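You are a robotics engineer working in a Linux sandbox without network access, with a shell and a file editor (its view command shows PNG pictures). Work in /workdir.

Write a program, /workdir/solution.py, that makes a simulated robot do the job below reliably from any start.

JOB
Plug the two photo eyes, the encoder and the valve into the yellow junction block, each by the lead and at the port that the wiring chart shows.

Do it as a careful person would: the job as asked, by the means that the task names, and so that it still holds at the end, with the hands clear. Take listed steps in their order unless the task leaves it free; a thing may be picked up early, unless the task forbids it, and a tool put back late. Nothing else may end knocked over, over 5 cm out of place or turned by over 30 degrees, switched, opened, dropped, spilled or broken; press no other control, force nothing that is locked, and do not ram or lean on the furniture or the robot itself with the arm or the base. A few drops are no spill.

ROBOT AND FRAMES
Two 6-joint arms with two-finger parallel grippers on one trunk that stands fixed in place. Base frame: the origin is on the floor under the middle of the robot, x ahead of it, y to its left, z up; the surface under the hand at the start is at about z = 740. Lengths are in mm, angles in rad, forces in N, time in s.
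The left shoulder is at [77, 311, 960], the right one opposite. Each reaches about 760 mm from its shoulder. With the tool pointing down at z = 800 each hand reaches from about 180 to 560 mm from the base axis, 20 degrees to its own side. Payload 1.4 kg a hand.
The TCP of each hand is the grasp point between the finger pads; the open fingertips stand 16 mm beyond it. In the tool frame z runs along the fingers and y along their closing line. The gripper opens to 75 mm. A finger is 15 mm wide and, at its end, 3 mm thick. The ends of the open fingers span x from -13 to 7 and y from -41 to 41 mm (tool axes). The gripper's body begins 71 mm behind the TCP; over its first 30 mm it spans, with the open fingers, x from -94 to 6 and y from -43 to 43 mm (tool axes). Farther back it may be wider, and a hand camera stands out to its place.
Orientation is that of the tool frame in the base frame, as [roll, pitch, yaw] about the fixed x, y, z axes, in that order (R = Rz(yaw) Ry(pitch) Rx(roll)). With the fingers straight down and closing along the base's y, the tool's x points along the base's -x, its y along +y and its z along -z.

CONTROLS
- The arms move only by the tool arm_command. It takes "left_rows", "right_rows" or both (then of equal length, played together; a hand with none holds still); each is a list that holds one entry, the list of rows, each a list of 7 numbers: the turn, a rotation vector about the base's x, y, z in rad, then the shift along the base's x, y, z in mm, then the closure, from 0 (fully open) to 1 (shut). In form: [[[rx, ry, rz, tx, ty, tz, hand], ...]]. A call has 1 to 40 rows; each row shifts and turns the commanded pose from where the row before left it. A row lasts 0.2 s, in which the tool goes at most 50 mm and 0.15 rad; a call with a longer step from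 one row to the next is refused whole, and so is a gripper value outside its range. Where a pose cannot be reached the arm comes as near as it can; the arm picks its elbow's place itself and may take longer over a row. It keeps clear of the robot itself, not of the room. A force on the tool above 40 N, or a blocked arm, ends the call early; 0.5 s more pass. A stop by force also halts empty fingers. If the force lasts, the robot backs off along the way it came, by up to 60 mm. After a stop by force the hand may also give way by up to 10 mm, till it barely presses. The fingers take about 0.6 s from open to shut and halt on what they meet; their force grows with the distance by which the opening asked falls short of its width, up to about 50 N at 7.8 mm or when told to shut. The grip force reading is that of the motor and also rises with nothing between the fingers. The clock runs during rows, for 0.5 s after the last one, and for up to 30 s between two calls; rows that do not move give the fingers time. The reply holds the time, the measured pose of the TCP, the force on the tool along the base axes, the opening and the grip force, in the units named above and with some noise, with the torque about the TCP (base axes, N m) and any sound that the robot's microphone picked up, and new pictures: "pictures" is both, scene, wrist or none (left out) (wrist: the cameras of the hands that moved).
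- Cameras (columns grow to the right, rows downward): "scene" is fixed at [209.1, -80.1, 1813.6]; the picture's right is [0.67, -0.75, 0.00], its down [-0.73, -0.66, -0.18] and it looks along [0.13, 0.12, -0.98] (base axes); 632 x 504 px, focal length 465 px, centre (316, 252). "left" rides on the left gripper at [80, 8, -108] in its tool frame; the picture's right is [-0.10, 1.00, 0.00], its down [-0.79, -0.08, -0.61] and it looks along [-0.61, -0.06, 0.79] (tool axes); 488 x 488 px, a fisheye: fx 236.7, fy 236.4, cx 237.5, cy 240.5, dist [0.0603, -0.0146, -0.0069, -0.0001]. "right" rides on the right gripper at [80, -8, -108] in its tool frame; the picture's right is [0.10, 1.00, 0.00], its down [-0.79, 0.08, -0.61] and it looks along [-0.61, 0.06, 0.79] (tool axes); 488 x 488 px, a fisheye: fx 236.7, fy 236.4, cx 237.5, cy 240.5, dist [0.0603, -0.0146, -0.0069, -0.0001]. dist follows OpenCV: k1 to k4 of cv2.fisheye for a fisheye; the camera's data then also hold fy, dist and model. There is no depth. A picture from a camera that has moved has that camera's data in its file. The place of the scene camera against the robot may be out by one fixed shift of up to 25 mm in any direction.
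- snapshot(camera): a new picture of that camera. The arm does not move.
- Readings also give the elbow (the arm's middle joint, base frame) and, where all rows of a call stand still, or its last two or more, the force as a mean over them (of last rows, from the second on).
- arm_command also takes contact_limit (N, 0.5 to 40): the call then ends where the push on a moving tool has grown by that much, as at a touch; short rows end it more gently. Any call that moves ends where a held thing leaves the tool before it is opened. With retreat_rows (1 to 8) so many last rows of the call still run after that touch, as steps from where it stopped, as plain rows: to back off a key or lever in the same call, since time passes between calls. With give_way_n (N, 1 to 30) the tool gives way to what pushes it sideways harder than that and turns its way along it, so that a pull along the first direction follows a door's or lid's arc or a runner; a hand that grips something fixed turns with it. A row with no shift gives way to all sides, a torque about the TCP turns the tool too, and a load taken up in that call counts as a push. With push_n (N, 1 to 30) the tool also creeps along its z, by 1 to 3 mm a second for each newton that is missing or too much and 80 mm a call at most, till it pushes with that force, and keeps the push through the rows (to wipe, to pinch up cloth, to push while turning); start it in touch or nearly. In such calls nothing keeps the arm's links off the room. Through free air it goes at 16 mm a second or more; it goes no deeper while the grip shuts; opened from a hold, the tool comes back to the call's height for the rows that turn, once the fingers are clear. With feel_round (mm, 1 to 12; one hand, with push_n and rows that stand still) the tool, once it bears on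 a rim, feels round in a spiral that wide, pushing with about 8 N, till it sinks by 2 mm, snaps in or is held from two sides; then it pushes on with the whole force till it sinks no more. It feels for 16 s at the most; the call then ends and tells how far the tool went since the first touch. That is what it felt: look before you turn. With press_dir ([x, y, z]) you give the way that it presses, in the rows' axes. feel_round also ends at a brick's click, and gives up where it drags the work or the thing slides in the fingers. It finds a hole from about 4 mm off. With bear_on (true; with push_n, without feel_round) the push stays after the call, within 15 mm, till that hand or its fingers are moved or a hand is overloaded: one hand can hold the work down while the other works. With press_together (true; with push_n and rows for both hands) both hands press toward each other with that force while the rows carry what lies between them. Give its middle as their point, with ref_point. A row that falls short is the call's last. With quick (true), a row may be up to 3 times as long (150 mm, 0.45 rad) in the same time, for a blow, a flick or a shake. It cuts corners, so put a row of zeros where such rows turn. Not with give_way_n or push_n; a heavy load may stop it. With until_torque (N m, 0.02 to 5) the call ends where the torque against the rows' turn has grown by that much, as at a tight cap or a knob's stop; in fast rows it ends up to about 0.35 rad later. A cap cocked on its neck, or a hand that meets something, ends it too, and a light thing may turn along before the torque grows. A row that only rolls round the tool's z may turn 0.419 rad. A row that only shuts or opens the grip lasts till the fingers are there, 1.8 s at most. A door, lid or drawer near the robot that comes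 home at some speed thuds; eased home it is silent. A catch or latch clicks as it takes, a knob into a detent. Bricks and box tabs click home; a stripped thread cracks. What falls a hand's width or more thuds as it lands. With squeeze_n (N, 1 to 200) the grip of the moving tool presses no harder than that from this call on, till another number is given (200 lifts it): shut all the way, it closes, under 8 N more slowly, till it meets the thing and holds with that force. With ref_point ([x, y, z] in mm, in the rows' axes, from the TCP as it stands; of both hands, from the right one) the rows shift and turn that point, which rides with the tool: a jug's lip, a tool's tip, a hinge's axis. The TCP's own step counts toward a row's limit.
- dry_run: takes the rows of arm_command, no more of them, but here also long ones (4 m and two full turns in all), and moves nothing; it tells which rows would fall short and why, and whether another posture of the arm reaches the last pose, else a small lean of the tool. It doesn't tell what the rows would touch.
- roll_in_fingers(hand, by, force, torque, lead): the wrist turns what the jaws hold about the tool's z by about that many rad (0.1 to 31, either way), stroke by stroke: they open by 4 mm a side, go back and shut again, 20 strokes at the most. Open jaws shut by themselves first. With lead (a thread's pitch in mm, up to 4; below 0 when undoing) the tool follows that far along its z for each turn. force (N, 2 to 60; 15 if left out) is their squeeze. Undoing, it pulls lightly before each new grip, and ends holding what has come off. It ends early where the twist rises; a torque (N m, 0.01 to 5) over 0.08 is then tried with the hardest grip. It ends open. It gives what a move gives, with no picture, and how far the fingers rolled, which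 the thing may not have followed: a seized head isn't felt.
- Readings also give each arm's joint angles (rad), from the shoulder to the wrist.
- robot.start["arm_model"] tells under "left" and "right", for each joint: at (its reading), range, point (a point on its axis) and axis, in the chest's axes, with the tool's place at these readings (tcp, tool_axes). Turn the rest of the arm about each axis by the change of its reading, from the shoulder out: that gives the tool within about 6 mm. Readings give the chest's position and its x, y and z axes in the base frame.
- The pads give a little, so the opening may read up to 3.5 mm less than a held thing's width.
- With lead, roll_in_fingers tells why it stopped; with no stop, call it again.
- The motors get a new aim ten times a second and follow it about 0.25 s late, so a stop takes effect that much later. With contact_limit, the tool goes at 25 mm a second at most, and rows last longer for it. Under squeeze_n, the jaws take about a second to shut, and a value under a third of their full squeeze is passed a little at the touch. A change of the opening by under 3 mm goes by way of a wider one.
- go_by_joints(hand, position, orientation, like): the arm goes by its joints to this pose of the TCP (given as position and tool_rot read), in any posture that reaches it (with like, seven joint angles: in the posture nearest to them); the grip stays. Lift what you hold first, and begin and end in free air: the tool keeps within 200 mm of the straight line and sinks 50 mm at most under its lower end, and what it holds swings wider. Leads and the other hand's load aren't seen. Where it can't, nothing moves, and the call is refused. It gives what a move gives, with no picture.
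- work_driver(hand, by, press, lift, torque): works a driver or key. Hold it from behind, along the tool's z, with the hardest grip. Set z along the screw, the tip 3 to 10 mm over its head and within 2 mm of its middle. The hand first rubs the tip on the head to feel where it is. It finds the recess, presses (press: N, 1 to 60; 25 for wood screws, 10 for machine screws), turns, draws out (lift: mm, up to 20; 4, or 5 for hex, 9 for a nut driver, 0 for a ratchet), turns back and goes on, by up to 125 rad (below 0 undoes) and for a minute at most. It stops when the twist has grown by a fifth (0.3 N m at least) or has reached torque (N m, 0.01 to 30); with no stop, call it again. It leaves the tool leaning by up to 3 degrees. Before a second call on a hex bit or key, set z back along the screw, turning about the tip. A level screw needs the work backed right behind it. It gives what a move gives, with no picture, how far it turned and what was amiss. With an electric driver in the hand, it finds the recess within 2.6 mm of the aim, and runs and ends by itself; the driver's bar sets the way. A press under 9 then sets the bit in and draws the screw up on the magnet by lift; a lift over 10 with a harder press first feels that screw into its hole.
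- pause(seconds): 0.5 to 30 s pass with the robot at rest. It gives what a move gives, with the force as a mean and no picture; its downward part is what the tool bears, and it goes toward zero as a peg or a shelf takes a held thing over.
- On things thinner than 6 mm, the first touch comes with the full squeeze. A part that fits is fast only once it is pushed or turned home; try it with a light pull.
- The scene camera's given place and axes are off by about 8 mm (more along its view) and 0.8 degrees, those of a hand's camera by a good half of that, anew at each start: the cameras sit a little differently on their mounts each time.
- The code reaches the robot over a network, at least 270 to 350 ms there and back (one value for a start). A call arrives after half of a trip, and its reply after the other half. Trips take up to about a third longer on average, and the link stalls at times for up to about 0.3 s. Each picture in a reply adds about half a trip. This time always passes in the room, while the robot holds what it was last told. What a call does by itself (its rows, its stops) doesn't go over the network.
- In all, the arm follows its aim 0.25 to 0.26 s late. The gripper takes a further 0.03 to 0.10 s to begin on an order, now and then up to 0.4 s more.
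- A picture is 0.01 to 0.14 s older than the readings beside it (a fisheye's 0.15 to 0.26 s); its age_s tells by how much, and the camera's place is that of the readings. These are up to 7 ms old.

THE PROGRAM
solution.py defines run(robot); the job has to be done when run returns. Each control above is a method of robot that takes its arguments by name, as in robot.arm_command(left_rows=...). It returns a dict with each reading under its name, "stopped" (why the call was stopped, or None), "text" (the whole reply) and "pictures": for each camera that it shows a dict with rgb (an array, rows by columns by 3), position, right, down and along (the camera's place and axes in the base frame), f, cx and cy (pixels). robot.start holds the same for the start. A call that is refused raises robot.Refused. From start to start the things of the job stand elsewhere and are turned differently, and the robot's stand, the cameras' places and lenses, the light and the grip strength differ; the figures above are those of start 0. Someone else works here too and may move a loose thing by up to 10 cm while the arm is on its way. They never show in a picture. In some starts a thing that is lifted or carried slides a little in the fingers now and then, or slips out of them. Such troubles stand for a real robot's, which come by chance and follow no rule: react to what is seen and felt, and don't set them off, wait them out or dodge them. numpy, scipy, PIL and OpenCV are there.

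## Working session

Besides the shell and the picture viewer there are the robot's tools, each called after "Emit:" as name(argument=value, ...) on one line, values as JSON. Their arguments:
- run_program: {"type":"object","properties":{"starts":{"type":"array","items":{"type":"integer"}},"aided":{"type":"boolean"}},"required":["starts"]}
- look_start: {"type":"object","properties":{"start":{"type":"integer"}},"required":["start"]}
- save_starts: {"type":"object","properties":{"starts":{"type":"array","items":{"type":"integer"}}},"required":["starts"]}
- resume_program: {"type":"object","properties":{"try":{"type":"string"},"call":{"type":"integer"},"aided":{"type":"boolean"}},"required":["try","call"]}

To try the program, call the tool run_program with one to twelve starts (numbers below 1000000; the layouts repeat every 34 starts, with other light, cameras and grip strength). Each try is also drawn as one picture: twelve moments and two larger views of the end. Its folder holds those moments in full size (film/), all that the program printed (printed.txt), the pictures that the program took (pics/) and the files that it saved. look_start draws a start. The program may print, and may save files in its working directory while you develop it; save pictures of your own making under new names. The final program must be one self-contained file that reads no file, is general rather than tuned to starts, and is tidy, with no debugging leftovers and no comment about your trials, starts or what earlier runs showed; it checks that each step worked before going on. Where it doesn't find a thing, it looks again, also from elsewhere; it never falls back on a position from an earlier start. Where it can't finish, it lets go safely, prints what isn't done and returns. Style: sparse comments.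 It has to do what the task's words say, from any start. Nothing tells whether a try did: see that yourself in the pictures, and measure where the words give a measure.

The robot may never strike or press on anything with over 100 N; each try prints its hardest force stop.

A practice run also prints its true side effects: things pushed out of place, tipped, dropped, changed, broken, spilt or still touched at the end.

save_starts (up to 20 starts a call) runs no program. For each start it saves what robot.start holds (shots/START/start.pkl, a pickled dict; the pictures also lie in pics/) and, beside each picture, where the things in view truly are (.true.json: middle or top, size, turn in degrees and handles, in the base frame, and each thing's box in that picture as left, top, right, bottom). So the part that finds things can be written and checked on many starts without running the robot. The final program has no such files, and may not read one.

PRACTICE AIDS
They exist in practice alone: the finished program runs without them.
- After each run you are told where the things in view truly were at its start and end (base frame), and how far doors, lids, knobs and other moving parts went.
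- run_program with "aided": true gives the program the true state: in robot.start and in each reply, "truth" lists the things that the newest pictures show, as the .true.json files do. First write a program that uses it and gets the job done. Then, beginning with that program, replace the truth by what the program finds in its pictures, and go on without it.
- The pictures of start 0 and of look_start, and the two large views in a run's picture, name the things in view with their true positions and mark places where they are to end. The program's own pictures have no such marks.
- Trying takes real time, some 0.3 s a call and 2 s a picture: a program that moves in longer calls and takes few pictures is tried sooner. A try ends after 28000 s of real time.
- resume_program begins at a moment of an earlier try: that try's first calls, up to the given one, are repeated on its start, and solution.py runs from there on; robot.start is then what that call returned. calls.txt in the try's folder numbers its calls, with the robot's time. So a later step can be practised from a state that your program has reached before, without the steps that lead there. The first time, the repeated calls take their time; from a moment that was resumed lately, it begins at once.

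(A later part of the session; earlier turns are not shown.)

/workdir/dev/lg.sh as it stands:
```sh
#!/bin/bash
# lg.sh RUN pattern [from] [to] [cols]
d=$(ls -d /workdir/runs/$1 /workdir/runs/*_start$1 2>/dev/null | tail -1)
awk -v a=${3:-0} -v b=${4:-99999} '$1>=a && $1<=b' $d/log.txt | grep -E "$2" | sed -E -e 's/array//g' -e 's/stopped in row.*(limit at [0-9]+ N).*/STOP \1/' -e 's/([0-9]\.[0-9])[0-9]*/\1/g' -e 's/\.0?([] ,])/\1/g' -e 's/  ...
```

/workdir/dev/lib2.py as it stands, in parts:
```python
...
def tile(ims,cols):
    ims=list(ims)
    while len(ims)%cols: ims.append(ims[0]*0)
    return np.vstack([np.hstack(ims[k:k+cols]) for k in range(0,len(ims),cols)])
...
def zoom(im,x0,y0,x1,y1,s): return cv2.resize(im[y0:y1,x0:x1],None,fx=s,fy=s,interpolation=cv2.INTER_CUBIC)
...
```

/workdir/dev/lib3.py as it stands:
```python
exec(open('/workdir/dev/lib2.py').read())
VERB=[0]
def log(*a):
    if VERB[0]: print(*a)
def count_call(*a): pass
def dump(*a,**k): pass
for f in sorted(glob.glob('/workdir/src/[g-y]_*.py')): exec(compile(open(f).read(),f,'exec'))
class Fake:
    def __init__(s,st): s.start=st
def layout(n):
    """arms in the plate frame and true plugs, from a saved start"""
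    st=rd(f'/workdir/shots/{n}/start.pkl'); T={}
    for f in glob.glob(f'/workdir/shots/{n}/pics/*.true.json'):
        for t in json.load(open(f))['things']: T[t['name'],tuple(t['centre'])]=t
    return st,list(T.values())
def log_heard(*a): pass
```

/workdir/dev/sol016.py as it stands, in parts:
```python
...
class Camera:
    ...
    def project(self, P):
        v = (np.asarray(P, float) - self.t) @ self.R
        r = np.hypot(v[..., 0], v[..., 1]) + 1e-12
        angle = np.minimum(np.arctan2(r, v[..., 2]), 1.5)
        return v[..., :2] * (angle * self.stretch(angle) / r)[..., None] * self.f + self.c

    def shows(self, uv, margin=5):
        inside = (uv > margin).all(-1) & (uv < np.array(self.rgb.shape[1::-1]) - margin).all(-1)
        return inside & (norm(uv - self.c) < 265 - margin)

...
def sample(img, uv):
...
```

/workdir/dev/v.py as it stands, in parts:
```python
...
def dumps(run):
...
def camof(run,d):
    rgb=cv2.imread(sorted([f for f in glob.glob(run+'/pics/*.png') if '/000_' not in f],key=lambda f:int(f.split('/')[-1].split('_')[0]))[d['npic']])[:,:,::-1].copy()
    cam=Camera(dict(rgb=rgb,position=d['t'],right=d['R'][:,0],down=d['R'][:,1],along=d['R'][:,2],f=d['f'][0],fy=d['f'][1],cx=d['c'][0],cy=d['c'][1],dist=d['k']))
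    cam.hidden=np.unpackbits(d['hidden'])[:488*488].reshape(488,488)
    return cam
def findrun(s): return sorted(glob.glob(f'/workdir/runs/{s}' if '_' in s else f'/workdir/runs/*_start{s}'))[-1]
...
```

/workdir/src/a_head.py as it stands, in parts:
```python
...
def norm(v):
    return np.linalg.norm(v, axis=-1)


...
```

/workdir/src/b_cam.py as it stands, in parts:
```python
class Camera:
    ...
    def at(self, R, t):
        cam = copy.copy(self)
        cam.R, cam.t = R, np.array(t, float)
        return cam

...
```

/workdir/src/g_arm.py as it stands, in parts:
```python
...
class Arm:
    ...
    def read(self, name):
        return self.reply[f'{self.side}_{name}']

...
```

Emit:
run_program(starts=[12,23,26,2,4,7,9,25,30,32,3,28], aided=true)

```text
start 12: the program ran to its end; ended at 1662 s after 662 calls; force stops 0; side effects: none; picture: runs/027_start12/film.png
truly, at the start (base frame, mm): orange lead middle [508.0, 46.0, 743.0]; orange plug middle [486.0, 305.0, 747.0], turned -176.0 degrees; orange plug middle [529.0, -213.0, 747.0], turned 5.0 degrees; green lead middle [438.0, -57.0, 743.0]; green plug middle [437.0, 202.0, 747.0], turned 180.0 degrees; green plug middle [440.0, -317.0, 747.0], turned 180.0 degrees; purple lead middle [604.0, -55.0, 744.0]; purple plug middle [566.0, 200.0, 746.0], turned 6.0 degrees; purple plug middle [633.0, -311.0, 746.0], turned 176.0 degrees; black lead middle [499.0, -123.0, 743.0]; black plug middle [472.0, 135.0, 747.0], turned -175.0 degrees; black plug middle [527.0, -382.0, 747.0], turned -174.0 degrees
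truly, at the end (base frame, mm): orange lead middle [409.0, 122.0, 891.0]; orange plug middle [351.0, 245.0, 807.0], turned 103.0 degrees; orange plug middle [350.0, -31.0, 795.0], turned 135.0 degrees; green lead middle [414.0, 124.0, 901.0]; green plug middle [350.0, 150.0, 807.0], turned 115.0 degrees; green plug middle [350.0, 45.0, 795.0], turned 121.0 degrees; purple lead middle [346.0, -237.0, 834.0]; purple plug middle [350.0, -145.0, 796.0], turned -59.0 degrees; purple plug middle [359.0, -250.0, 825.0], turned 121.0 degrees; black lead middle [418.0, -207.0, 804.0]; black plug middle [350.0, -69.0, 795.0], turned 42.0 degrees; black plug middle [366.0, -345.0, 807.0], turned -163.0 degrees
25 purple pinned [271.87 -46.83   0.  ] [ 290.72 -259.61    8.81]
54 purple carried
93 green carried
141 green A in
181 black carried
220 orange carried
272 orange C in
313 purple carried
376 purple F in
426 black D in
479 green far eye in
540 purple encoder in
582 orange near eye in
623 black valve in

start 23: the program ran to its end; ended at 1863 s after 689 calls; force stops 0; side effects: none; picture: runs/027_start23/film.png
truly, at the start (base frame, mm): orange lead middle [588.0, 110.0, 743.0]; orange plug middle [557.0, 366.0, 747.0], turned 4.0 degrees; orange plug middle [627.0, -146.0, 747.0], turned 8.0 degrees; green lead middle [540.0, -11.0, 743.0]; green plug middle [533.0, 249.0, 747.0], turned -179.0 degrees; green plug middle [547.0, -270.0, 747.0], turned -179.0 degrees; purple lead middle [724.0, 31.0, 746.0]; purple plug middle [778.0, 281.0, 746.0], turned -6.0 degrees; purple plug middle [668.0, -222.0, 747.0], turned 169.0 degrees; black lead middle [579.0, 30.0, 744.0]; black plug middle [587.0, 288.0, 747.0], turned 180.0 degrees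; black plug middle [597.0, -228.0, 746.0], turned 7.0 degrees
truly, at the end (base frame, mm): orange lead middle [540.0, 194.0, 782.0]; orange plug middle [567.0, 437.0, 747.0], turned -1.0 degrees; orange plug middle [450.0, 19.0, 795.0], turned 169.0 degrees; green lead middle [499.0, 284.0, 794.0]; green plug middle [514.0, 525.0, 747.0], turned -2.0 degrees; green plug middle [450.0, 95.0, 795.0], turned 180.0 degrees; purple lead middle [527.0, -137.0, 766.0]; purple plug middle [450.0, -95.0, 795.0], turned 66.0 degrees; purple plug middle [538.0, -253.0, 747.0], turned -82.0 degrees; black lead middle [552.0, -250.0, 744.0]; black plug middle [517.0, 5.0, 747.0], turned -160.0 degrees; black plug middle [544.0, -509.0, 747.0], turned 177.0 degrees
24 purple pinned [287.99  73.86   0.  ] [333.81 279.47   7.63]
52 purple carried
91 green carried
141 green A in
182 black carried
221 orange carried
273 orange C in
313 purple carried
333 the purple plug is not where it seemed
348 lost sight of the purple plug
379 purple fetched
420 the fingers missed the purple plug
482 the plug does not come to stand over its socket
547 purple F in
570 no loose black plug is to be seen
584 no loose black plug is to be seen
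598 no loose black plug is to be seen
616 the black plug is not where it seemed
629 no loose black plug is to be seen
651 no loose black plug is to be seen
665 no loose black plug is to be seen
679 no loose black plug is to be seen
Not done: the orange lead is not plugged into near eye
Not done: the green lead is not plugged into far eye
Not done: the purple lead is not plugged into encoder
Not done: the black lead is not plugged into valve
Not done: the black lead is not plugged into D

start 26: the program ran to its end; ended at 2418 s after 922 calls; force stops 0; side effects: none; picture: runs/027_start26/film.png
truly, at the start (base frame, mm): orange lead middle [567.0, 88.0, 743.0]; orange plug middle [567.0, 348.0, 747.0], turned 180.0 degrees; orange plug middle [567.0, -171.0, 747.0], turned 0.0 degrees; green lead middle [537.0, 24.0, 743.0]; green plug middle [544.0, 283.0, 747.0], turned 178.0 degrees; green plug middle [531.0, -236.0, 747.0], turned 178.0 degrees; purple lead middle [701.0, -60.0, 744.0]; purple plug middle [659.0, 196.0, 747.0], turned -171.0 degrees; purple plug middle [743.0, -315.0, 747.0], turned -170.0 degrees; black lead middle [594.0, 13.0, 743.0]; black plug middle [597.0, 273.0, 747.0], turned 178.0 degrees; black plug middle [591.0, -247.0, 747.0], turned 179.0 degrees
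truly, at the end (base frame, mm): orange lead middle [506.0, 165.0, 899.0]; orange plug middle [450.0, 295.0, 807.0], turned 27.0 degrees; orange plug middle [450.0, 19.0, 795.0], turned 165.0 degrees; green lead middle [511.0, 160.0, 911.0]; green plug middle [450.0, 200.0, 807.0], turned 42.0 degrees; green plug middle [450.0, 95.0, 795.0], turned -178.0 degrees; purple lead middle [481.0, -179.0, 797.0]; purple plug middle [450.0, -95.0, 795.0], turned -113.0 degrees; purple plug middle [461.0, -200.0, 825.0], turned 158.0 degrees; black lead middle [521.0, -137.0, 779.0]; black plug middle [515.0, -87.0, 747.0], turned 22.0 degrees; black plug middle [451.0, -20.0, 796.0], turned -169.0 degrees
24 purple pinned [267.28 -85.95   0.  ] [ 300.05 -315.37    7.66]
53 purple carried
91 green carried
139 green A in
178 orange carried
228 orange C in
269 black carried
309 purple carried
345 purple fetched
382 purple F in
402 the black plug is not where it seemed
412 the black plug is not where it seemed
455 black D in
508 green far eye in
541 lost sight of the purple plug
584 purple encoder in
626 orange near eye in
640 lost sight of the black plug
652 the black plug is not where it seemed
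672 the black plug is not where it seemed
689 no loose black plug is to be seen
700 the black plug is not where it seemed
744 the black plug is not where it seemed
761 no loose black plug is to be seen
780 the black plug is not where it seemed
797 no loose black plug is to be seen
816 the black plug is not where it seemed
860 the black plug is not where it seemed
877 no loose black plug is to be seen
896 the black plug is not where it seemed
900 CAP
Not done: the black lead is not plugged into valve

start 2: the program ran to its end; ended at 1430 s after 575 calls; force stops 0; side effects: none; picture: runs/027_start2/film.png
truly, at the start (base frame, mm): orange lead middle [626.0, 84.0, 743.0]; orange plug middle [621.0, 344.0, 747.0], turned -179.0 degrees; orange plug middle [631.0, -176.0, 747.0], turned 1.0 degrees; green lead middle [563.0, -135.0, 745.0]; green plug middle [569.0, 122.0, 750.0], turned -174.0 degrees; green plug middle [548.0, -394.0, 746.0], turned 1.0 degrees; purple lead middle [666.0, -132.0, 743.0]; purple plug middle [654.0, 127.0, 747.0], turned -178.0 degrees; purple plug middle [677.0, -392.0, 747.0], turned 3.0 degrees; black lead middle [571.0, 17.0, 744.0]; black plug middle [582.0, 275.0, 747.0], turned 173.0 degrees; black plug middle [566.0, -243.0, 746.0], turned -7.0 degrees
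truly, at the end (base frame, mm): orange lead middle [508.0, 120.0, 894.0]; orange plug middle [451.0, 245.0, 809.0], turned 48.0 degrees; orange plug middle [450.0, -31.0, 795.0], turned -161.0 degrees; green lead middle [520.0, 109.0, 903.0]; green plug middle [450.0, 150.0, 808.0], turned 27.0 degrees; green plug middle [450.0, 45.0, 795.0], turned -165.0 degrees; purple lead middle [514.0, -209.0, 926.0]; purple plug middle [450.0, -145.0, 795.0], turned -19.0 degrees; purple plug middle [460.0, -250.0, 826.0], turned -175.0 degrees; black lead middle [498.0, -214.0, 912.0]; black plug middle [450.0, -69.0, 795.0], turned 3.0 degrees; black plug middle [466.0, -345.0, 807.0], turned -170.0 degrees
53 green carried
104 green A in
144 black carried
183 orange carried
233 orange C in
273 purple carried
322 purple F in
372 black D in
421 green far eye in
464 purple encoder in
507 orange near eye in
548 black valve in

start 4: the program ran to its end; ended at 2297 s after 949 calls; force stops 2, the hardest at 42 N; side effects: none; picture: runs/027_start4/film.png
truly, at the start (base frame, mm): orange lead middle [644.0, 30.0, 744.0]; orange plug middle [619.0, 289.0, 747.0], turned -173.0 degrees; orange plug middle [703.0, -220.0, 747.0], turned 24.0 degrees; green lead middle [636.0, -163.0, 743.0]; green plug middle [588.0, 89.0, 747.0], turned 7.0 degrees; green plug middle [669.0, -416.0, 747.0], turned -7.0 degrees; purple lead middle [742.0, -160.0, 743.0]; purple plug middle [736.0, 100.0, 747.0], turned -179.0 degrees; purple plug middle [749.0, -420.0, 747.0], turned 2.0 degrees; black lead middle [667.0, -53.0, 744.0]; black plug middle [703.0, 204.0, 747.0], turned 172.0 degrees; black plug middle [630.0, -310.0, 746.0], turned -7.0 degrees
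truly, at the end (base frame, mm): orange lead middle [560.0, 101.0, 793.0]; orange plug middle [581.0, 339.0, 748.0], turned -10.0 degrees; orange plug middle [500.0, -81.0, 795.0], turned -157.0 degrees; green lead middle [487.0, 125.0, 799.0]; green plug middle [500.0, -5.0, 795.0], turned 132.0 degrees; green plug middle [601.0, 300.0, 747.0], turned 137.0 degrees; purple lead middle [579.0, -286.0, 795.0]; purple plug middle [500.0, -195.0, 795.0], turned -36.0 degrees; purple plug middle [737.0, -195.0, 747.0], turned -34.0 degrees; black lead middle [593.0, -270.0, 792.0]; black plug middle [500.0, -119.0, 796.0], turned -23.0 degrees; black plug middle [601.0, -498.0, 747.0], turned -23.0 degrees
53 green carried
100 green A in
138 the right arm stopped in row 1 (right hand): the force on the tool passed its limit at 40 N
166 the right arm stopped in row 1 (right hand): the force on the tool passed its limit at 42 N
200 black carried
242 orange carried
296 orange C in
328 the purple plug has slipped
357 the purple plug has slipped
386 the purple plug has slipped
398 the plug is out of reach
414 the plug is out of reach
420 the plug is out of reach
424 the plug is out of reach
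430 the plug is out of reach
446 the plug is out of reach
452 the plug is out of reach
458 the plug is out of reach
464 the plug is out of reach
494 the purple plug has slipped
529 purple fetched
556 purple fetched
583 purple fetched
610 purple fetched
647 purple fetched
674 purple fetched
740 purple F in
764 no loose black plug is to be seen
772 the black plug is not where it seemed
788 no loose black plug is to be seen
816 black fetched
855 black D in
872 A is empty
900 CAP
935 green A in
Not done: the orange lead is not plugged into near eye
Not done: the green lead is not plugged into far eye
Not done: the purple lead is not plugged into encoder
Not done: the black lead is not plugged into valve

start 7: the program ran to its end; ended at 1520 s after 603 calls; force stops 0; side effects: none; picture: runs/027_start7/film.png
truly, at the start (base frame, mm): orange lead middle [638.0, 30.0, 743.0]; orange plug middle [637.0, 290.0, 747.0], turned 1.0 degrees; orange plug middle [639.0, -229.0, 747.0], turned 1.0 degrees; green lead middle [581.0, -79.0, 743.0]; green plug middle [612.0, 179.0, 747.0], turned -23.0 degrees; green plug middle [566.0, -339.0, 747.0], turned 177.0 degrees; purple lead middle [669.0, -95.0, 743.0]; purple plug middle [693.0, 164.0, 747.0], turned 174.0 degrees; purple plug middle [645.0, -353.0, 747.0], turned -5.0 degrees; black lead middle [593.0, 77.0, 744.0]; black plug middle [583.0, 330.0, 747.0], turned -175.0 degrees; black plug middle [513.0, -156.0, 754.0], turned -22.0 degrees
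truly, at the end (base frame, mm): orange lead middle [508.0, 169.0, 895.0]; orange plug middle [450.0, 295.0, 807.0], turned 43.0 degrees; orange plug middle [450.0, 19.0, 796.0], turned -170.0 degrees; green lead middle [519.0, 162.0, 903.0]; green plug middle [450.0, 200.0, 807.0], turned 51.0 degrees; green plug middle [450.0, 95.0, 795.0], turned 171.0 degrees; purple lead middle [527.0, -166.0, 909.0]; purple plug middle [451.0, -95.0, 796.0], turned -25.0 degrees; purple plug middle [460.0, -200.0, 825.0], turned 174.0 degrees; black lead middle [513.0, -166.0, 902.0]; black plug middle [450.0, -19.0, 795.0], turned 1.0 degrees; black plug middle [466.0, -295.0, 808.0], turned 178.0 degrees
38 no loose black plug is to be seen
73 black carried
111 green carried
159 green A in
199 orange carried
248 orange C in
289 purple carried
337 purple F in
387 black D in
441 green far eye in
483 purple encoder in
526 orange near eye in
577 black valve in

start 9: the program ran to its end; ended at 1537 s after 612 calls; force stops 0; side effects: none; picture: runs/027_start9/film.png
truly, at the start (base frame, mm): orange lead middle [659.0, -8.0, 743.0]; orange plug middle [661.0, 250.0, 747.0], turned 1.0 degrees; orange plug middle [666.0, -267.0, 747.0], turned -1.0 degrees; green lead middle [609.0, -23.0, 743.0]; green plug middle [599.0, 237.0, 747.0], turned -179.0 degrees; green plug middle [620.0, -282.0, 747.0], turned -178.0 degrees; purple lead middle [652.0, 85.0, 744.0]; purple plug middle [596.0, 335.0, 747.0], turned 4.0 degrees; purple plug middle [705.0, -166.0, 747.0], turned -176.0 degrees; black lead middle [634.0, 62.0, 744.0]; black plug middle [644.0, 320.0, 747.0], turned -178.0 degrees; black plug middle [640.0, -198.0, 746.0], turned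 1.0 degrees
truly, at the end (base frame, mm): orange lead middle [561.0, 216.0, 895.0]; orange plug middle [500.0, 344.0, 808.0], turned 22.0 degrees; orange plug middle [501.0, 69.0, 795.0], turned 172.0 degrees; green lead middle [566.0, 213.0, 905.0]; green plug middle [500.0, 250.0, 807.0], turned 38.0 degrees; green plug middle [500.0, 145.0, 795.0], turned -165.0 degrees; purple lead middle [584.0, -120.0, 900.0]; purple plug middle [501.0, -45.0, 796.0], turned -33.0 degrees; purple plug middle [510.0, -150.0, 825.0], turned -159.0 degrees; black lead middle [550.0, -115.0, 912.0]; black plug middle [501.0, 31.0, 796.0], turned -24.0 degrees; black plug middle [515.0, -245.0, 807.0], turned -158.0 degrees
53 green carried
101 green A in
142 black carried
174 the purple plug has slipped
211 purple carried
261 purple F in
315 black D in
354 orange carried
404 orange C in
457 green far eye in
500 purple encoder in
544 orange near eye in
585 black valve in

start 25: the program ran to its end; ended at 1476 s after 608 calls; force stops 0; side effects: none; picture: runs/027_start25/film.png
truly, at the start (base frame, mm): orange lead middle [588.0, 127.0, 744.0]; orange plug middle [530.0, 378.0, 747.0], turned 9.0 degrees; orange plug middle [630.0, -126.0, 747.0], turned -162.0 degrees; green lead middle [538.0, 4.0, 744.0]; green plug middle [592.0, 248.0, 751.0], turned -27.0 degrees; green plug middle [546.0, -252.0, 747.0], turned 178.0 degrees; purple lead middle [623.0, -69.0, 743.0]; purple plug middle [668.0, 187.0, 747.0], turned 170.0 degrees; purple plug middle [579.0, -325.0, 747.0], turned 169.0 degrees; black lead middle [586.0, 82.0, 743.0]; black plug middle [589.0, 342.0, 747.0], turned -179.0 degrees; black plug middle [582.0, -178.0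, 747.0], turned 174.0 degrees
truly, at the end (base frame, mm): orange lead middle [506.0, 174.0, 892.0]; orange plug middle [450.0, 295.0, 807.0], turned 69.0 degrees; orange plug middle [450.0, 19.0, 795.0], turned -162.0 degrees; green lead middle [516.0, 162.0, 906.0]; green plug middle [451.0, 200.0, 808.0], turned 52.0 degrees; green plug middle [450.0, 95.0, 795.0], turned 175.0 degrees; purple lead middle [530.0, -184.0, 893.0]; purple plug middle [450.0, -95.0, 795.0], turned -20.0 degrees; purple plug middle [460.0, -201.0, 826.0], turned 166.0 degrees; black lead middle [527.0, -169.0, 879.0]; black plug middle [450.0, -19.0, 795.0], turned -10.0 degrees; black plug middle [465.0, -296.0, 807.0], turned 157.0 degrees
52 green carried
114 green A in
133 lost sight of the black plug
165 black carried
204 orange carried
254 orange C in
294 purple carried
350 purple F in
400 black D in
453 green far eye in
494 purple encoder in
536 orange near eye in
582 black valve in

start 30: the program ran to its end; ended at 1916 s after 727 calls; force stops 0; side effects: none; picture: runs/027_start30/film.png
truly, at the start (base frame, mm): orange lead middle [573.0, -4.0, 746.0]; orange plug middle [570.0, 248.0, 746.0], turned -14.0 degrees; orange plug middle [637.0, -253.0, 747.0], turned -168.0 degrees; green lead middle [544.0, -100.0, 743.0]; green plug middle [541.0, 159.0, 747.0], turned 176.0 degrees; green plug middle [553.0, -360.0, 747.0], turned -179.0 degrees; purple lead middle [580.0, -180.0, 743.0]; purple plug middle [611.0, 72.0, 747.0], turned -17.0 degrees; purple plug middle [578.0, -437.0, 747.0], turned -7.0 degrees; black lead middle [641.0, -24.0, 744.0]; black plug middle [638.0, 235.0, 747.0], turned 177.0 degrees; black plug middle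 [622.0, -279.0, 747.0], turned -9.0 degrees
truly, at the end (base frame, mm): orange lead middle [509.0, 75.0, 889.0]; orange plug middle [450.0, 195.0, 807.0], turned 55.0 degrees; orange plug middle [450.0, -81.0, 795.0], turned -176.0 degrees; green lead middle [520.0, 62.0, 904.0]; green plug middle [450.0, 100.0, 808.0], turned 26.0 degrees; green plug middle [451.0, -5.0, 796.0], turned -164.0 degrees; purple lead middle [533.0, -269.0, 808.0]; purple plug middle [451.0, -195.0, 796.0], turned -1.0 degrees; purple plug middle [460.0, -300.0, 825.0], turned 144.0 degrees; black lead middle [573.0, -120.0, 804.0]; black plug middle [451.0, -119.0, 796.0], turned -17.0 degrees; black plug middle [556.0, -274.0, 747.0], turned -36.0 degrees
54 green carried
101 green A in
142 purple carried
190 purple F in
229 orange carried
279 orange C in
297 the black plug is not where it seemed
313 no loose black plug is to be seen
321 the black plug is not where it seemed
337 no loose black plug is to be seen
355 the black plug is not where it seemed
371 no loose black plug is to be seen
379 the black plug is not where it seemed
388 the plug is out of reach
405 the black plug is not where it seemed
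421 no loose black plug is to be seen
429 the black plug is not where it seemed
446 the black plug is not where it seemed
501 black D in
553 green far eye in
595 purple encoder in
639 orange near eye in
660 the fingers missed the black plug
670 the black plug is not where it seemed
682 the black plug is not where it seemed
700 no loose black plug is to be seen
Not done: the black lead is not plugged into valve

start 32: the program ran to its end; ended at 1592 s after 636 calls; force stops 0; side effects: none; picture: runs/027_start32/film.png
truly, at the start (base frame, mm): orange lead middle [626.0, 23.0, 743.0]; orange plug middle [623.0, 272.0, 747.0], turned -18.0 degrees; orange plug middle [648.0, -229.0, 747.0], turned -6.0 degrees; green lead middle [540.0, -29.0, 743.0]; green plug middle [548.0, 230.0, 747.0], turned 0.0 degrees; green plug middle [534.0, -289.0, 747.0], turned 178.0 degrees; purple lead middle [604.0, -113.0, 744.0]; purple plug middle [659.0, 139.0, 747.0], turned -11.0 degrees; purple plug middle [552.0, -367.0, 747.0], turned 169.0 degrees; black lead middle [594.0, -49.0, 744.0]; black plug middle [583.0, 202.0, 746.0], turned -16.0 degrees; black plug middle [648.0, -300.0, 747.0], turned -173.0 degrees
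truly, at the end (base frame, mm): orange lead middle [508.0, 168.0, 895.0]; orange plug middle [450.0, 295.0, 807.0], turned 22.0 degrees; orange plug middle [450.0, 19.0, 795.0], turned 179.0 degrees; green lead middle [513.0, 170.0, 905.0]; green plug middle [450.0, 200.0, 807.0], turned 66.0 degrees; green plug middle [450.0, 95.0, 795.0], turned -178.0 degrees; purple lead middle [546.0, -163.0, 839.0]; purple plug middle [450.0, -95.0, 795.0], turned -21.0 degrees; purple plug middle [460.0, -201.0, 825.0], turned -158.0 degrees; black lead middle [526.0, -176.0, 863.0]; black plug middle [450.0, -19.0, 795.0], turned -66.0 degrees; black plug middle [466.0, -296.0, 809.0], turned -112.0 degrees
53 green carried
101 green A in
142 black carried
182 purple carried
232 purple F in
249 the black plug is not where it seemed
265 no loose black plug is to be seen
293 black fetched
332 black D in
371 orange carried
434 orange C in
486 green far eye in
528 purple encoder in
570 orange near eye in
610 black valve in

start 3: the program ran to its end; ended at 872 s after 273 calls; force stops 0; side effects: none; picture: runs/027_start3/film.png
truly, at the start (base frame, mm): orange lead middle [646.0, 117.0, 743.0]; orange plug middle [643.0, 377.0, 747.0], turned -180.0 degrees; orange plug middle [650.0, -143.0, 747.0], turned 1.0 degrees; green lead middle [560.0, -67.0, 743.0]; green plug middle [532.0, 190.0, 747.0], turned 2.0 degrees; green plug middle [589.0, -323.0, 747.0], turned 4.0 degrees; purple lead middle [681.0, 2.0, 743.0]; purple plug middle [677.0, 261.0, 747.0], turned -180.0 degrees; purple plug middle [684.0, -258.0, 747.0], turned 1.0 degrees; black lead middle [585.0, 46.0, 744.0]; black plug middle [585.0, 304.0, 747.0], turned -177.0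 degrees; black plug middle [535.0, -205.0, 746.0], turned -17.0 degrees
truly, at the end (base frame, mm): orange lead middle [651.0, 117.0, 743.0]; orange plug middle [643.0, 377.0, 747.0], turned 179.0 degrees; orange plug middle [650.0, -142.0, 747.0], turned -2.0 degrees; green lead middle [491.0, 284.0, 800.0]; green plug middle [510.0, 524.0, 747.0], turned -10.0 degrees; green plug middle [450.0, 95.0, 795.0], turned -173.0 degrees; purple lead middle [681.0, 2.0, 743.0]; purple plug middle [677.0, 261.0, 747.0], turned 1.0 degrees; purple plug middle [684.0, -258.0, 747.0], turned 1.0 degrees; black lead middle [618.0, 76.0, 745.0]; black plug middle [580.0, 312.0, 747.0], turned 17.0 degrees; black plug middle [492.0, -83.0, 755.0], turned 99.0 degrees
53 green carried
101 green A in
118 the black plug is not where it seemed
134 no loose black plug is to be seen
141 the black plug is not where it seemed
157 no loose black plug is to be seen
174 the black plug is not where it seemed
190 no loose black plug is to be seen
197 the black plug is not where it seemed
213 no loose black plug is to be seen
230 the black plug is not where it seemed
246 no loose black plug is to be seen
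253 the black plug is not where it seemed
269 no loose black plug is to be seen
Not done: the orange lead is not plugged into near eye
Not done: the orange lead is not plugged into C
Not done: the green lead is not plugged into far eye
Not done: the purple lead is not plugged into encoder
Not done: the purple lead is not plugged into F
Not done: the black lead is not plugged into valve
Not done: the black lead is not plugged into D

start 28: the program ran to its end; ended at 1507 s after 603 calls; force stops 0; side effects: none; picture: runs/027_start28/film.png
truly, at the start (base frame, mm): orange lead middle [528.0, -90.0, 743.0]; orange plug middle [534.0, 169.0, 747.0], turned 178.0 degrees; orange plug middle [521.0, -350.0, 747.0], turned -1.0 degrees; green lead middle [461.0, 37.0, 744.0]; green plug middle [457.0, 296.0, 747.0], turned -177.0 degrees; green plug middle [434.0, -219.0, 747.0], turned 169.0 degrees; purple lead middle [579.0, -176.0, 743.0]; purple plug middle [590.0, 84.0, 747.0], turned 177.0 degrees; purple plug middle [568.0, -435.0, 747.0], turned -2.0 degrees; black lead middle [477.0, -36.0, 744.0]; black plug middle [441.0, 220.0, 747.0], turned -167.0 degrees; black plug middle [473.0, -293.0, 746.0], turned -8.0 degrees
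truly, at the end (base frame, mm): orange lead middle [409.0, 121.0, 889.0]; orange plug middle [350.0, 245.0, 807.0], turned 97.0 degrees; orange plug middle [350.0, -31.0, 795.0], turned 137.0 degrees; green lead middle [414.0, 123.0, 902.0]; green plug middle [350.0, 150.0, 807.0], turned 65.0 degrees; green plug middle [350.0, 45.0, 796.0], turned -149.0 degrees; purple lead middle [421.0, -223.0, 916.0]; purple plug middle [350.0, -145.0, 795.0], turned -43.0 degrees; purple plug middle [360.0, -251.0, 825.0], turned 167.0 degrees; black lead middle [414.0, -210.0, 900.0]; black plug middle [350.0, -69.0, 795.0], turned -35.0 degrees; black plug middle [366.0, -345.0, 807.0], turned -117.0 degrees
53 green carried
100 green A in
141 black carried
180 orange carried
230 orange C in
271 purple carried
325 purple F in
377 black D in
433 green far eye in
477 purple encoder in
525 orange near eye in
571 black valve in
```

```bash
cd /workdir; cp solution.py dev/old/solution027.py; mkdir -p dev/old/src027; cp src/* dev/old/src027/; cat dev/surv.py dev/crop.py dev/lgs.sh; dev/lgs.sh 027_start3 'search|hover|###|plan' 100 160 210
```

```text
"""surv.py RUN ... -> mosaics of each 4-view survey"""
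exec(open('/workdir/dev/top.py').read().split("if sys.argv[0]")[0])
ims=[]
for a in sys.argv[1:]:
    r,_,sel=a.partition(':'); run=findrun(r); D=[d for d in dumps(run) if d['tag']=='view']; n=0
    for i in range(len(D)-3):
        if np.abs(np.array([d['t'][1] for d in D[i:i+4]])-[-380,-150,150,380]).max()>45: continue
        n+=1
        if sel and str(n) not in sel.split(','): continue
        x,y=np.meshgrid(np.arange(330,-60,-2.),np.arange(630,-630,-2.),indexing='ij'); Pt=np.stack([x,y,np.full_like(x,3)],-1)
        best=np.full(x.shape,1e9); im=np.zeros(x.shape+(3,),np.float32)
        for d in D[i:i+4]:
            c=camof(run,d); uv=c.project(Pt); dd=norm(Pt-c.t); ok=c.shows(uv)&(sample(cv2.dilate(c.hidden,np.ones((9,9))),uv)==0)&(dd<best)
            im[ok]=sample(c.image,uv)[ok]; best[ok]=dd[ok]
        im=gam(im).copy(); cv2.putText(im,f"{r} #{n} {D[i+3]['call']}",(2,14),0,.5,(255,0,0),1); ims.append(im)
wr('a',tile(ims[:12],2))
"""crop.py cols half scale RUN/call:x,y ... -> crops round a bench point"""
exec(open('/workdir/dev/v.py').read().split("if __name__")[0])
cols,half,sc=int(sys.argv[1]),int(sys.argv[2]),int(sys.argv[3]); ims=[]
for a in sys.argv[4:]:
    r,a=a.split('/'); c,xy=a.split(':'); run=findrun(r); D=dumps(run)
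    d=min([d for d in D if d['tag'] in ('view','hover','near')][::-1],key=lambda d:abs(d['call']-int(c))); cam=camof(run,d)
    u,v=cam.project(np.r_[list(map(float,xy.split(','))),7]).round().astype(int); u0,v0=u,v; u,v=np.clip([u,v],half,488-half)
    im=gam(zoom(cam.rgb,u-half,v-half,u+half,v+half,sc)); cv2.circle(im,(int((u0-u+half)*sc),int((v0-v+half)*sc)),2,(255,0,0),-1); cv2.putText(im,f"{r[-2:]} {d['call']} {d['tag']}",(2,12),0,.45,(255,255,255),1); ims.append(im)
wr('a',tile(ims,cols))
#!/bin/bash
/workdir/dev/lg.sh $1 "$2" $3 $4 400 | sed -E 's/^([0-9]+ search [a-z]+).* T /\1 T /; s/stopped in row/STOP/' | cut -c1-${5:-110}
101 ### green A in
111 search orange T [203 378 8] 90 [211 -141 8] 90
111 search purple T [237 262 8] 90 [245 -257 8] 90
111 search black T [140 313 8] 90 [53 -82 16] 90
116 search black T [140 313 8] 90 [53 -82 16] 90
116 plan 27.5 right [102 1 0 0 0 15.7] [125 -558 -105 20]
118 hover [61.2 -81.6 17.1] [0.8 0.4 -0] 0.5
118 ### the black plug is not where it seemed
125 search black T [140 313 8] 90 [53 -82 16] 90
127 search black T [140 313 8] 90 [53 -82 16] 90
129 search black T [140 313 8] 90 [53 -82 16] 90
132 search black T [140 313 8] 90 [53 -82 16] 90
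134 search black T [140 313 8] 90 [53 -82 16] 90
134 ### no loose black plug is to be seen
139 search black T [140 313 8] 90 [53 -82 16] 90
139 plan 38.2 right [102 1 0 0 0 15.3] [125 -558 -105 20]
141 hover [62.6  -81.3 16.8] [0.8 0.4 -0] 0.5
141 ### the black plug is not where it seemed
148 search black T [140 313 8] 90 [53 -82 16] 90
150 search black T [140 313 8] 90 [53 -82 16] 90
152 search black T [140 313 8] 90 [53 -82 16] 90
155 search black T [140 313 8] 90 [53 -82 16] 90
157 search black T [140 313 8] 90 [53 -82 16] 90
157 ### no loose black plug is to be seen
```

```bash
cd /workdir; export OMP_NUM_THREADS=1; for r in 3 23 26 30 32 4; do echo == $r; grep -E '^[0-9]+ [0-9]+ (search black|hover|###)' runs/027_start$r/log.txt | grep -B2 -E 'black plug' | grep -v '^--' | sed -E 's/ +/ /g; s/\[ /[/g; s/([0-9])\.[0-9]+ /\1 /g; s/^([0-9]+) [0-9]+ /\1 /' | cut -c1-170 | head -9; done; python3 dev/surv.py 027_start3:1,2 027_start23:8,9 027_start30:7,8 027_start26:9,10
```

```text
== 3
116 search black (array([137.67, 311 , 7.97]), array([-0.32, 0.95, -0. ]), 0.74) (array([57.14, -83.54, 16.99]), array([-0.98, -0.19, 0. ]), 0.62) (array([-4.05, 168.54, 
118 hover (array([61.28, -81.68, 17.15]), array([0.88, 0.48, -0. ]), 0.57)
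118 ### the black plug is not where it seemed
132 search black (array([138.92, 313.39, 8.21]), array([-0.32, 0.95, -0. ]), 0.78) (array([57.58, -82.57, 15.14]), array([-1. , -0.08, -0. ]), 0.49) (array([-12.21, 123.8
134 search black (array([138.39, 311.62, 9.25]), array([-0.32, 0.95, 0. ]), 0.77) (array([57 , -82.55, 15.17]), array([-0.99, -0 , 0. ]), 0.46) T [140. 313. 8.] 90 [53. -
134 ### no loose black plug is to be seen
139 search black (array([138.04, 312.33, 7.58]), array([-0.33, 0.94, -0. ]), 0.77) (array([57.91, -82.61, 17.08]), array([-0.99, -0 , -0. ]), 0.58) (array([-4.31, 169.05,
141 hover (array([62 , -81.37, 16.83]), array([0.89, 0.46, -0. ]), 0.55)
141 ### the black plug is not where it seemed
== 23
568 search black (array([104.77, -512.75, 7.22]), array([-0.09, -1. , -0. ]), 0.7) (array([58.94, -8.07, 33.67]), array([-0.77, -0.58, 0.26]), 0.36) T [76. 4. 8.] 90 [103
570 search black (array([103.98, -509.65, 8 ]), array([-0.04, -1. , -0. ]), 0.62) T [76. 4. 8.] 90 [103. -509. 8.] 90
570 ### no loose black plug is to be seen
582 search black (array([105.59, -512.99, 7.27]), array([-0.05, -1. , -0. ]), 0.74) T [76. 4. 8.] 90 [103. -509. 8.] 90
584 search black (array([103.75, -509.04, 8.89]), array([-0 , -0.99, 0. ]), 0.63) T [76. 4. 8.] 90 [103. -509. 8.] 90
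584 ### no loose black plug is to be seen
596 search black (array([104.97, -511.93, 7 ]), array([-0.13, -0.99, -0. ]), 0.68) (array([60.16, -7.19, 32.59]), array([-0.75, -0 , 0 ]), 0.4) (array([-12.23, 131.57, 56
598 search black (array([103.86, -509 , 8.53]), array([-0.11, -0.99, 0. ]), 0.61) (array([-12.23, 131.57, 56 ]), array([-0.76, -0.63, 0.13]), 0.4) (array([60.13, -7.12, 3
598 ### no loose black plug is to be seen
== 26
399 hover (array([154.44, -209.53, 6.64]), array([-0.95, 0.32, -0. ]), 0.61) (array([67.73, -347.99, 6.96]), array([-0.31, -0.95, -0. ]), 0.56) (array([136.47, -382.67, 7
402 hover (array([69.72, -324.19, 6.68]), array([-0.17, 0.99, 0. ]), 0.56) (array([113.52, -274.82, 6.82]), array([-0.18, -0.98, -0. ]), 0.54) (array([242.43, -207 , 6.79
402 ### the black plug is not where it seemed
409 search black (array([69.91, -324.72, 6.37]), array([-0.15, 0.99, 0. ]), 0.59) (array([213.71, -171.54, 63.55]), array([-0.62, 0.78, -0.02]), 0.56) (array([124.16, -55
412 hover (array([154 , -208.77, 7.07]), array([-0.96, 0.29, 0. ]), 0.59) (array([72.03, -335.32, 6.68]), array([0.34, -0.94, 0. ]), 0.53) (array([184.61, -217 , 6.49]), 
412 ### the black plug is not where it seemed
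633 search black (array([69.55, -91.95, 6.96]), array([-0.6, -0.8, -0. ]), 0.51) (array([52.23, -211.76, 104.96]), array([-0.56, 0.74, 0.37]), 0.51) (array([70.28, 15.73,
636 hover (array([71. , -109.03, 7 ]), array([-0.41, -0.91, -0. ]), 0.5) (array([82.14, -208.69, 6.82]), array([0 , -0.92, -0. ]), 0.49) (array([94. , -164.62, 6.96]), ar
640 ### lost sight of the black plug
== 30
294 search black (array([200.29, 344.73, 6.91]), array([-0.06, 1. , 0. ]), 0.71) (array([73.35, -156.63, 8 ]), array([0.02, -1. , -0. ]), 0.66) (array([68.24, -81.35, 6 ]
297 hover (array([69.44, -89.02, 7.47]), array([-0.25, 0.97, 0. ]), 0.55) (array([72.85, -174.37, 7.15]), array([0.45, 0.89, -0. ]), 0.5) (array([72.79, -141.27, 6.81]), 
297 ### the black plug is not where it seemed
311 search black (array([197.79, 338.21, 9.09]), array([-0.08, 1. , -0. ]), 0.58) (array([72.61, -157.12, 9.99]), array([-0.02, -1. , -0. ]), 0.47) (array([69. , -77.73, 
313 search black (array([198.76, 338.88, 8.78]), array([-0.05, 1. , -0. ]), 0.62) (array([72.61, -157.12, 9.99]), array([-0.02, -1. , -0. ]), 0.47) (array([68.95, -77.58,
313 ### no loose black plug is to be seen
318 search black (array([200.44, 344.59, 7.29]), array([-0.06, 1. , -0. ]), 0.72) (array([73.43, -155.08, 8.32]), array([0.01, -1. , -0. ]), 0.61) (array([68.05, -81.02, 
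321 hover (array([68.36, -83 , 7.92]), array([-0.08, 1. , -0. ]), 0.59) (array([70.31, -137.86, 7.91]), array([-0.39, 0.92, 0. ]), 0.49) (array([74.05, -172.63, 6 ]), arr
321 ### the black plug is not where it seemed
== 32
246 search black (array([133.35, -42.66, 8.11]), array([0.68, 0.73, 0. ]), 0.85) (array([116.48, -496.89, 7.49]), array([0.26, -0.97, -0. ]), 0.7) (array([43.05, -288.49,
249 hover (array([64.81, -100.09, 16.54]), array([0.6, 0.8, 0. ]), 0.41)
249 ### the black plug is not where it seemed
263 search black (array([114 , -493.73, 8.86]), array([0.31, -0.95, 0. ]), 0.78) (array([134.21, -42 , 7.86]), array([0 , 0.71, -0. ]), 0.62) (array([43.06, -287.57, 17.9
265 search black (array([114 , -493.73, 8.86]), array([0.31, -0.95, 0. ]), 0.78) (array([133.14, -43.24, 8 ]), array([0 , 0.72, 0. ]), 0.62) (array([43.06, -287.57, 17.94
265 ### no loose black plug is to be seen
== 4
762 search black (array([128.69, -558.74, 8.59]), array([-0.38, -0.93, -0. ]), 0.73) (array([75.55, -54.42, 7.31]), array([-0.15, 0.99, -0. ]), 0.43) T [76. -51. 8.] 90 [
764 search black (array([128.69, -558.74, 8.59]), array([-0.38, -0.93, -0. ]), 0.73) (array([75.33, -54 , 7.68]), array([-0.16, 0.99, -0. ]), 0.4) T [76. -51. 8.] 90 [129
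764 ### no loose black plug is to be seen
769 search black (array([130.09, -562.54, 6.87]), array([-0.34, -0.94, 0. ]), 0.76) (array([75.56, -53.54, 7.64]), array([-0.11, 0.99, -0. ]), 0.56) (array([4. , 263.09, 
772 hover (array([80.49, -64.82, 7.35]), array([0.48, -0.88, -0. ]), 0.46)
772 ### the black plug is not where it seemed
786 search black (array([128.95, -558.99, 8 ]), array([-0 , -0.92, 0. ]), 0.74) (array([76.45, -56.01, 6.99]), array([-0.15, 0.99, 0. ]), 0.41) T [76. -51. 8.] 90 [129. -
788 search black (array([128.95, -558.99, 8 ]), array([-0 , -0.92, 0. ]), 0.74) (array([76.22, -55.87, 7.45]), array([-0.13, 0.99, -0. ]), 0.41) T [76. -51. 8.] 90 [129. 
788 ### no loose black plug is to be seen
```

View /workdir/view/a.png

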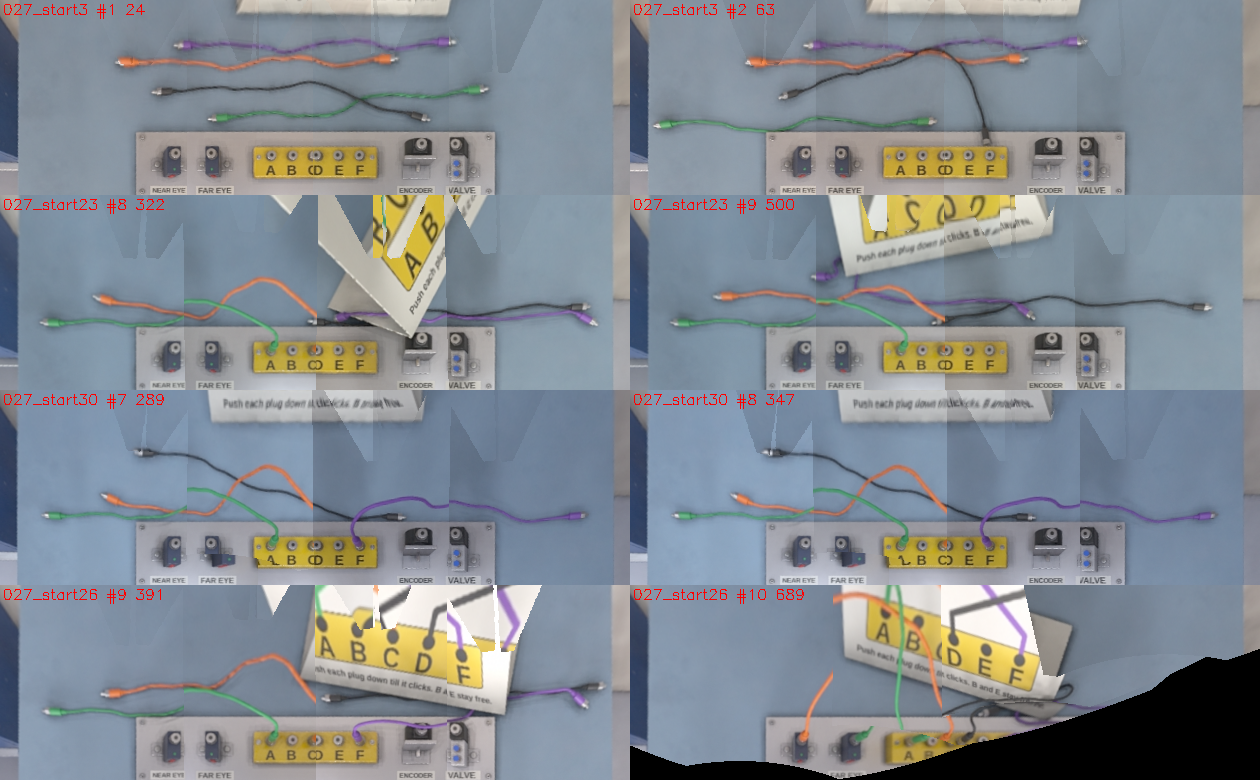

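```bash
cd /workdir; export OMP_NUM_THREADS=1; python3 dev/surv.py 027_start12:1,2,7,8 027_start23:1,2,7 027_start26:1,2,7,8
```

```text
(no output)
```

View /workdir/view/a.png

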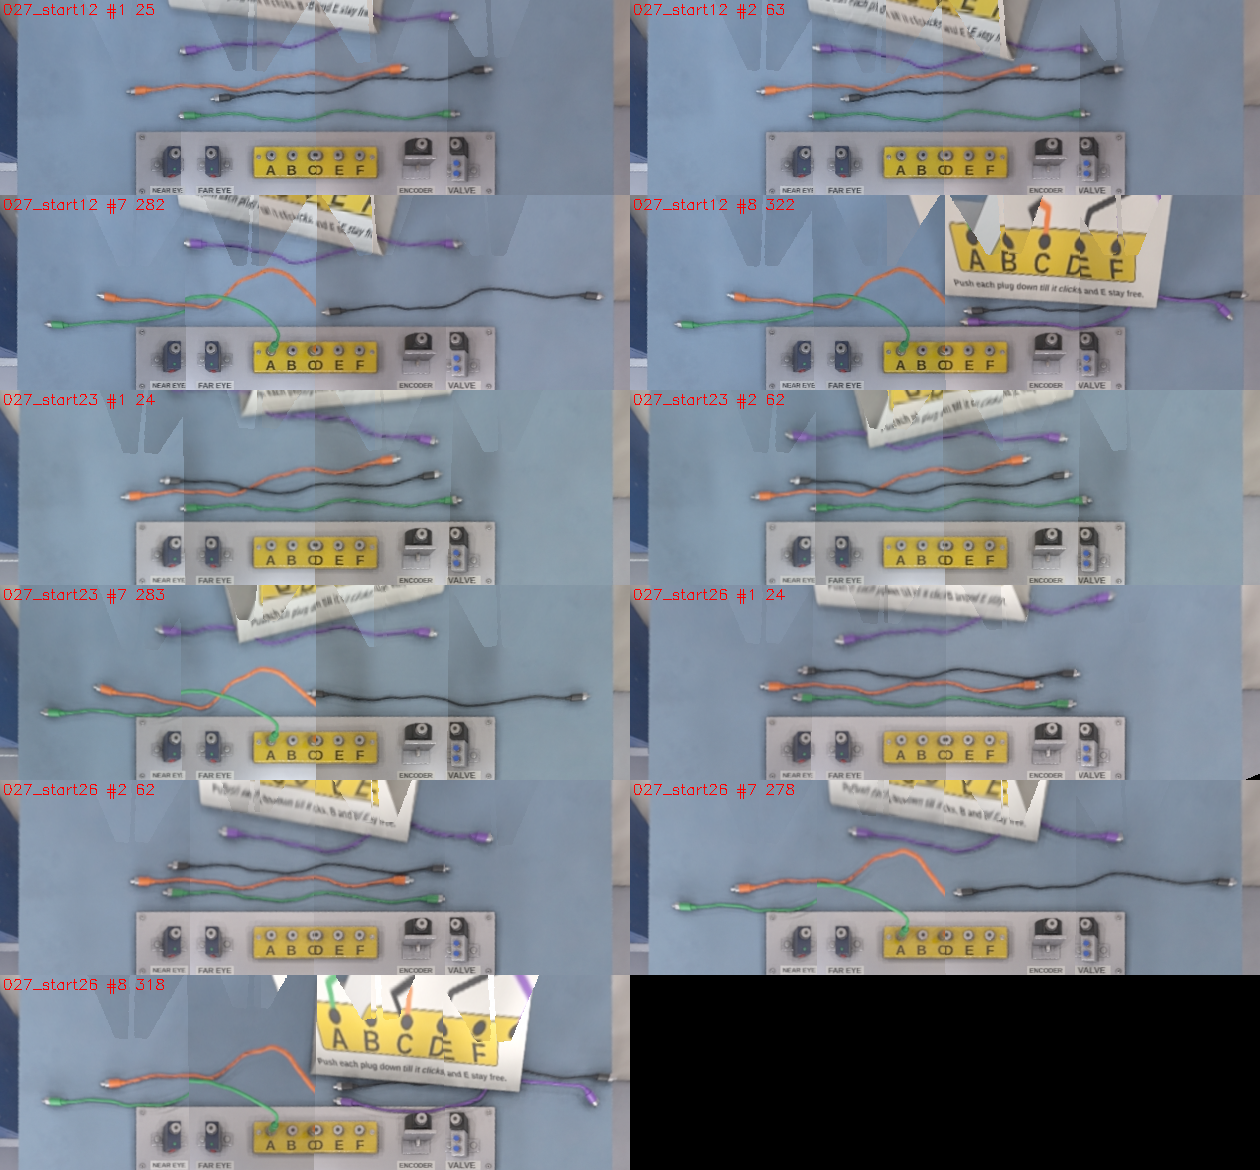

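```bash
cd /workdir; export OMP_NUM_THREADS=1; cat > dev/t56.py <<'E'
exec(open('/workdir/dev/v.py').read().split("if __name__")[0])
ims=[]
for r,pt in (('027_start12',(255,-90,15)),('027_start26',(262,-140,15)),('027_start23',(280,130,15))):
    run=findrun(r); D=[d for d in dumps(run) if 12<d['call']<64 and d['tag'] in ('chart','view','hover','near','held')]; c=[]
    for d in D:
        cam=camof(run,d)
        if d['tag']=='held': cam=cam.at(d['pose'][1]@d['eye'][0],d['pose'][0]+d['pose'][1]@d['eye'][1])
        uv=cam.project(np.array(pt,float))
        if cam.shows(uv,20) and not sample(cam.hidden,uv[None])[0]: c.append((norm(cam.t-pt),d,cam,uv))
    c.sort(key=lambda x:x[0]); print(r,[(x[1]['call'],x[1]['tag'],int(x[0])) for x in c])
    for _,d,cam,uv in c[:1]+[x for x in c if x[1]['tag']=='hover'][:1]+[x for x in c if x[1]['tag']=='view'][:1]:
        u,v=np.clip(uv.astype(int),70,418); im=gam(zoom(cam.rgb,u-70,v-70,u+70,v+70,3))[::-1,::-1].copy(); cv2.putText(im,f"{r[-2:]} {d['call']} {d['tag']}",(2,12),0,.45,(255,0,0),1); ims.append(im)
wr('a',tile(ims,3))
E
python3 dev/t56.py
```

```text
027_start12 [(33, 'hover', 324), (30, 'view', 460), (16, 'chart', 467), (23, 'view', 512), (61, 'view', 512), (28, 'view', 518), (56, 'view', 537), (18, 'view', 538), (63, 'view', 653), (25, 'view', 654)]
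027_start26 [(32, 'hover', 321), (29, 'view', 465), (15, 'chart', 473), (55, 'view', 515), (17, 'view', 516), (27, 'view', 523), (22, 'view', 542), (60, 'view', 544), (62, 'view', 690), (24, 'view', 693)]
027_start23 [(37, 'near', 247), (35, 'near', 252), (33, 'near', 272), (31, 'hover', 310), (26, 'view', 524), (62, 'view', 531), (24, 'view', 533), (15, 'chart', 537), (57, 'view', 545), (19, 'view', 547), (55, 'view', 694), (17, 'view', 697)]
```

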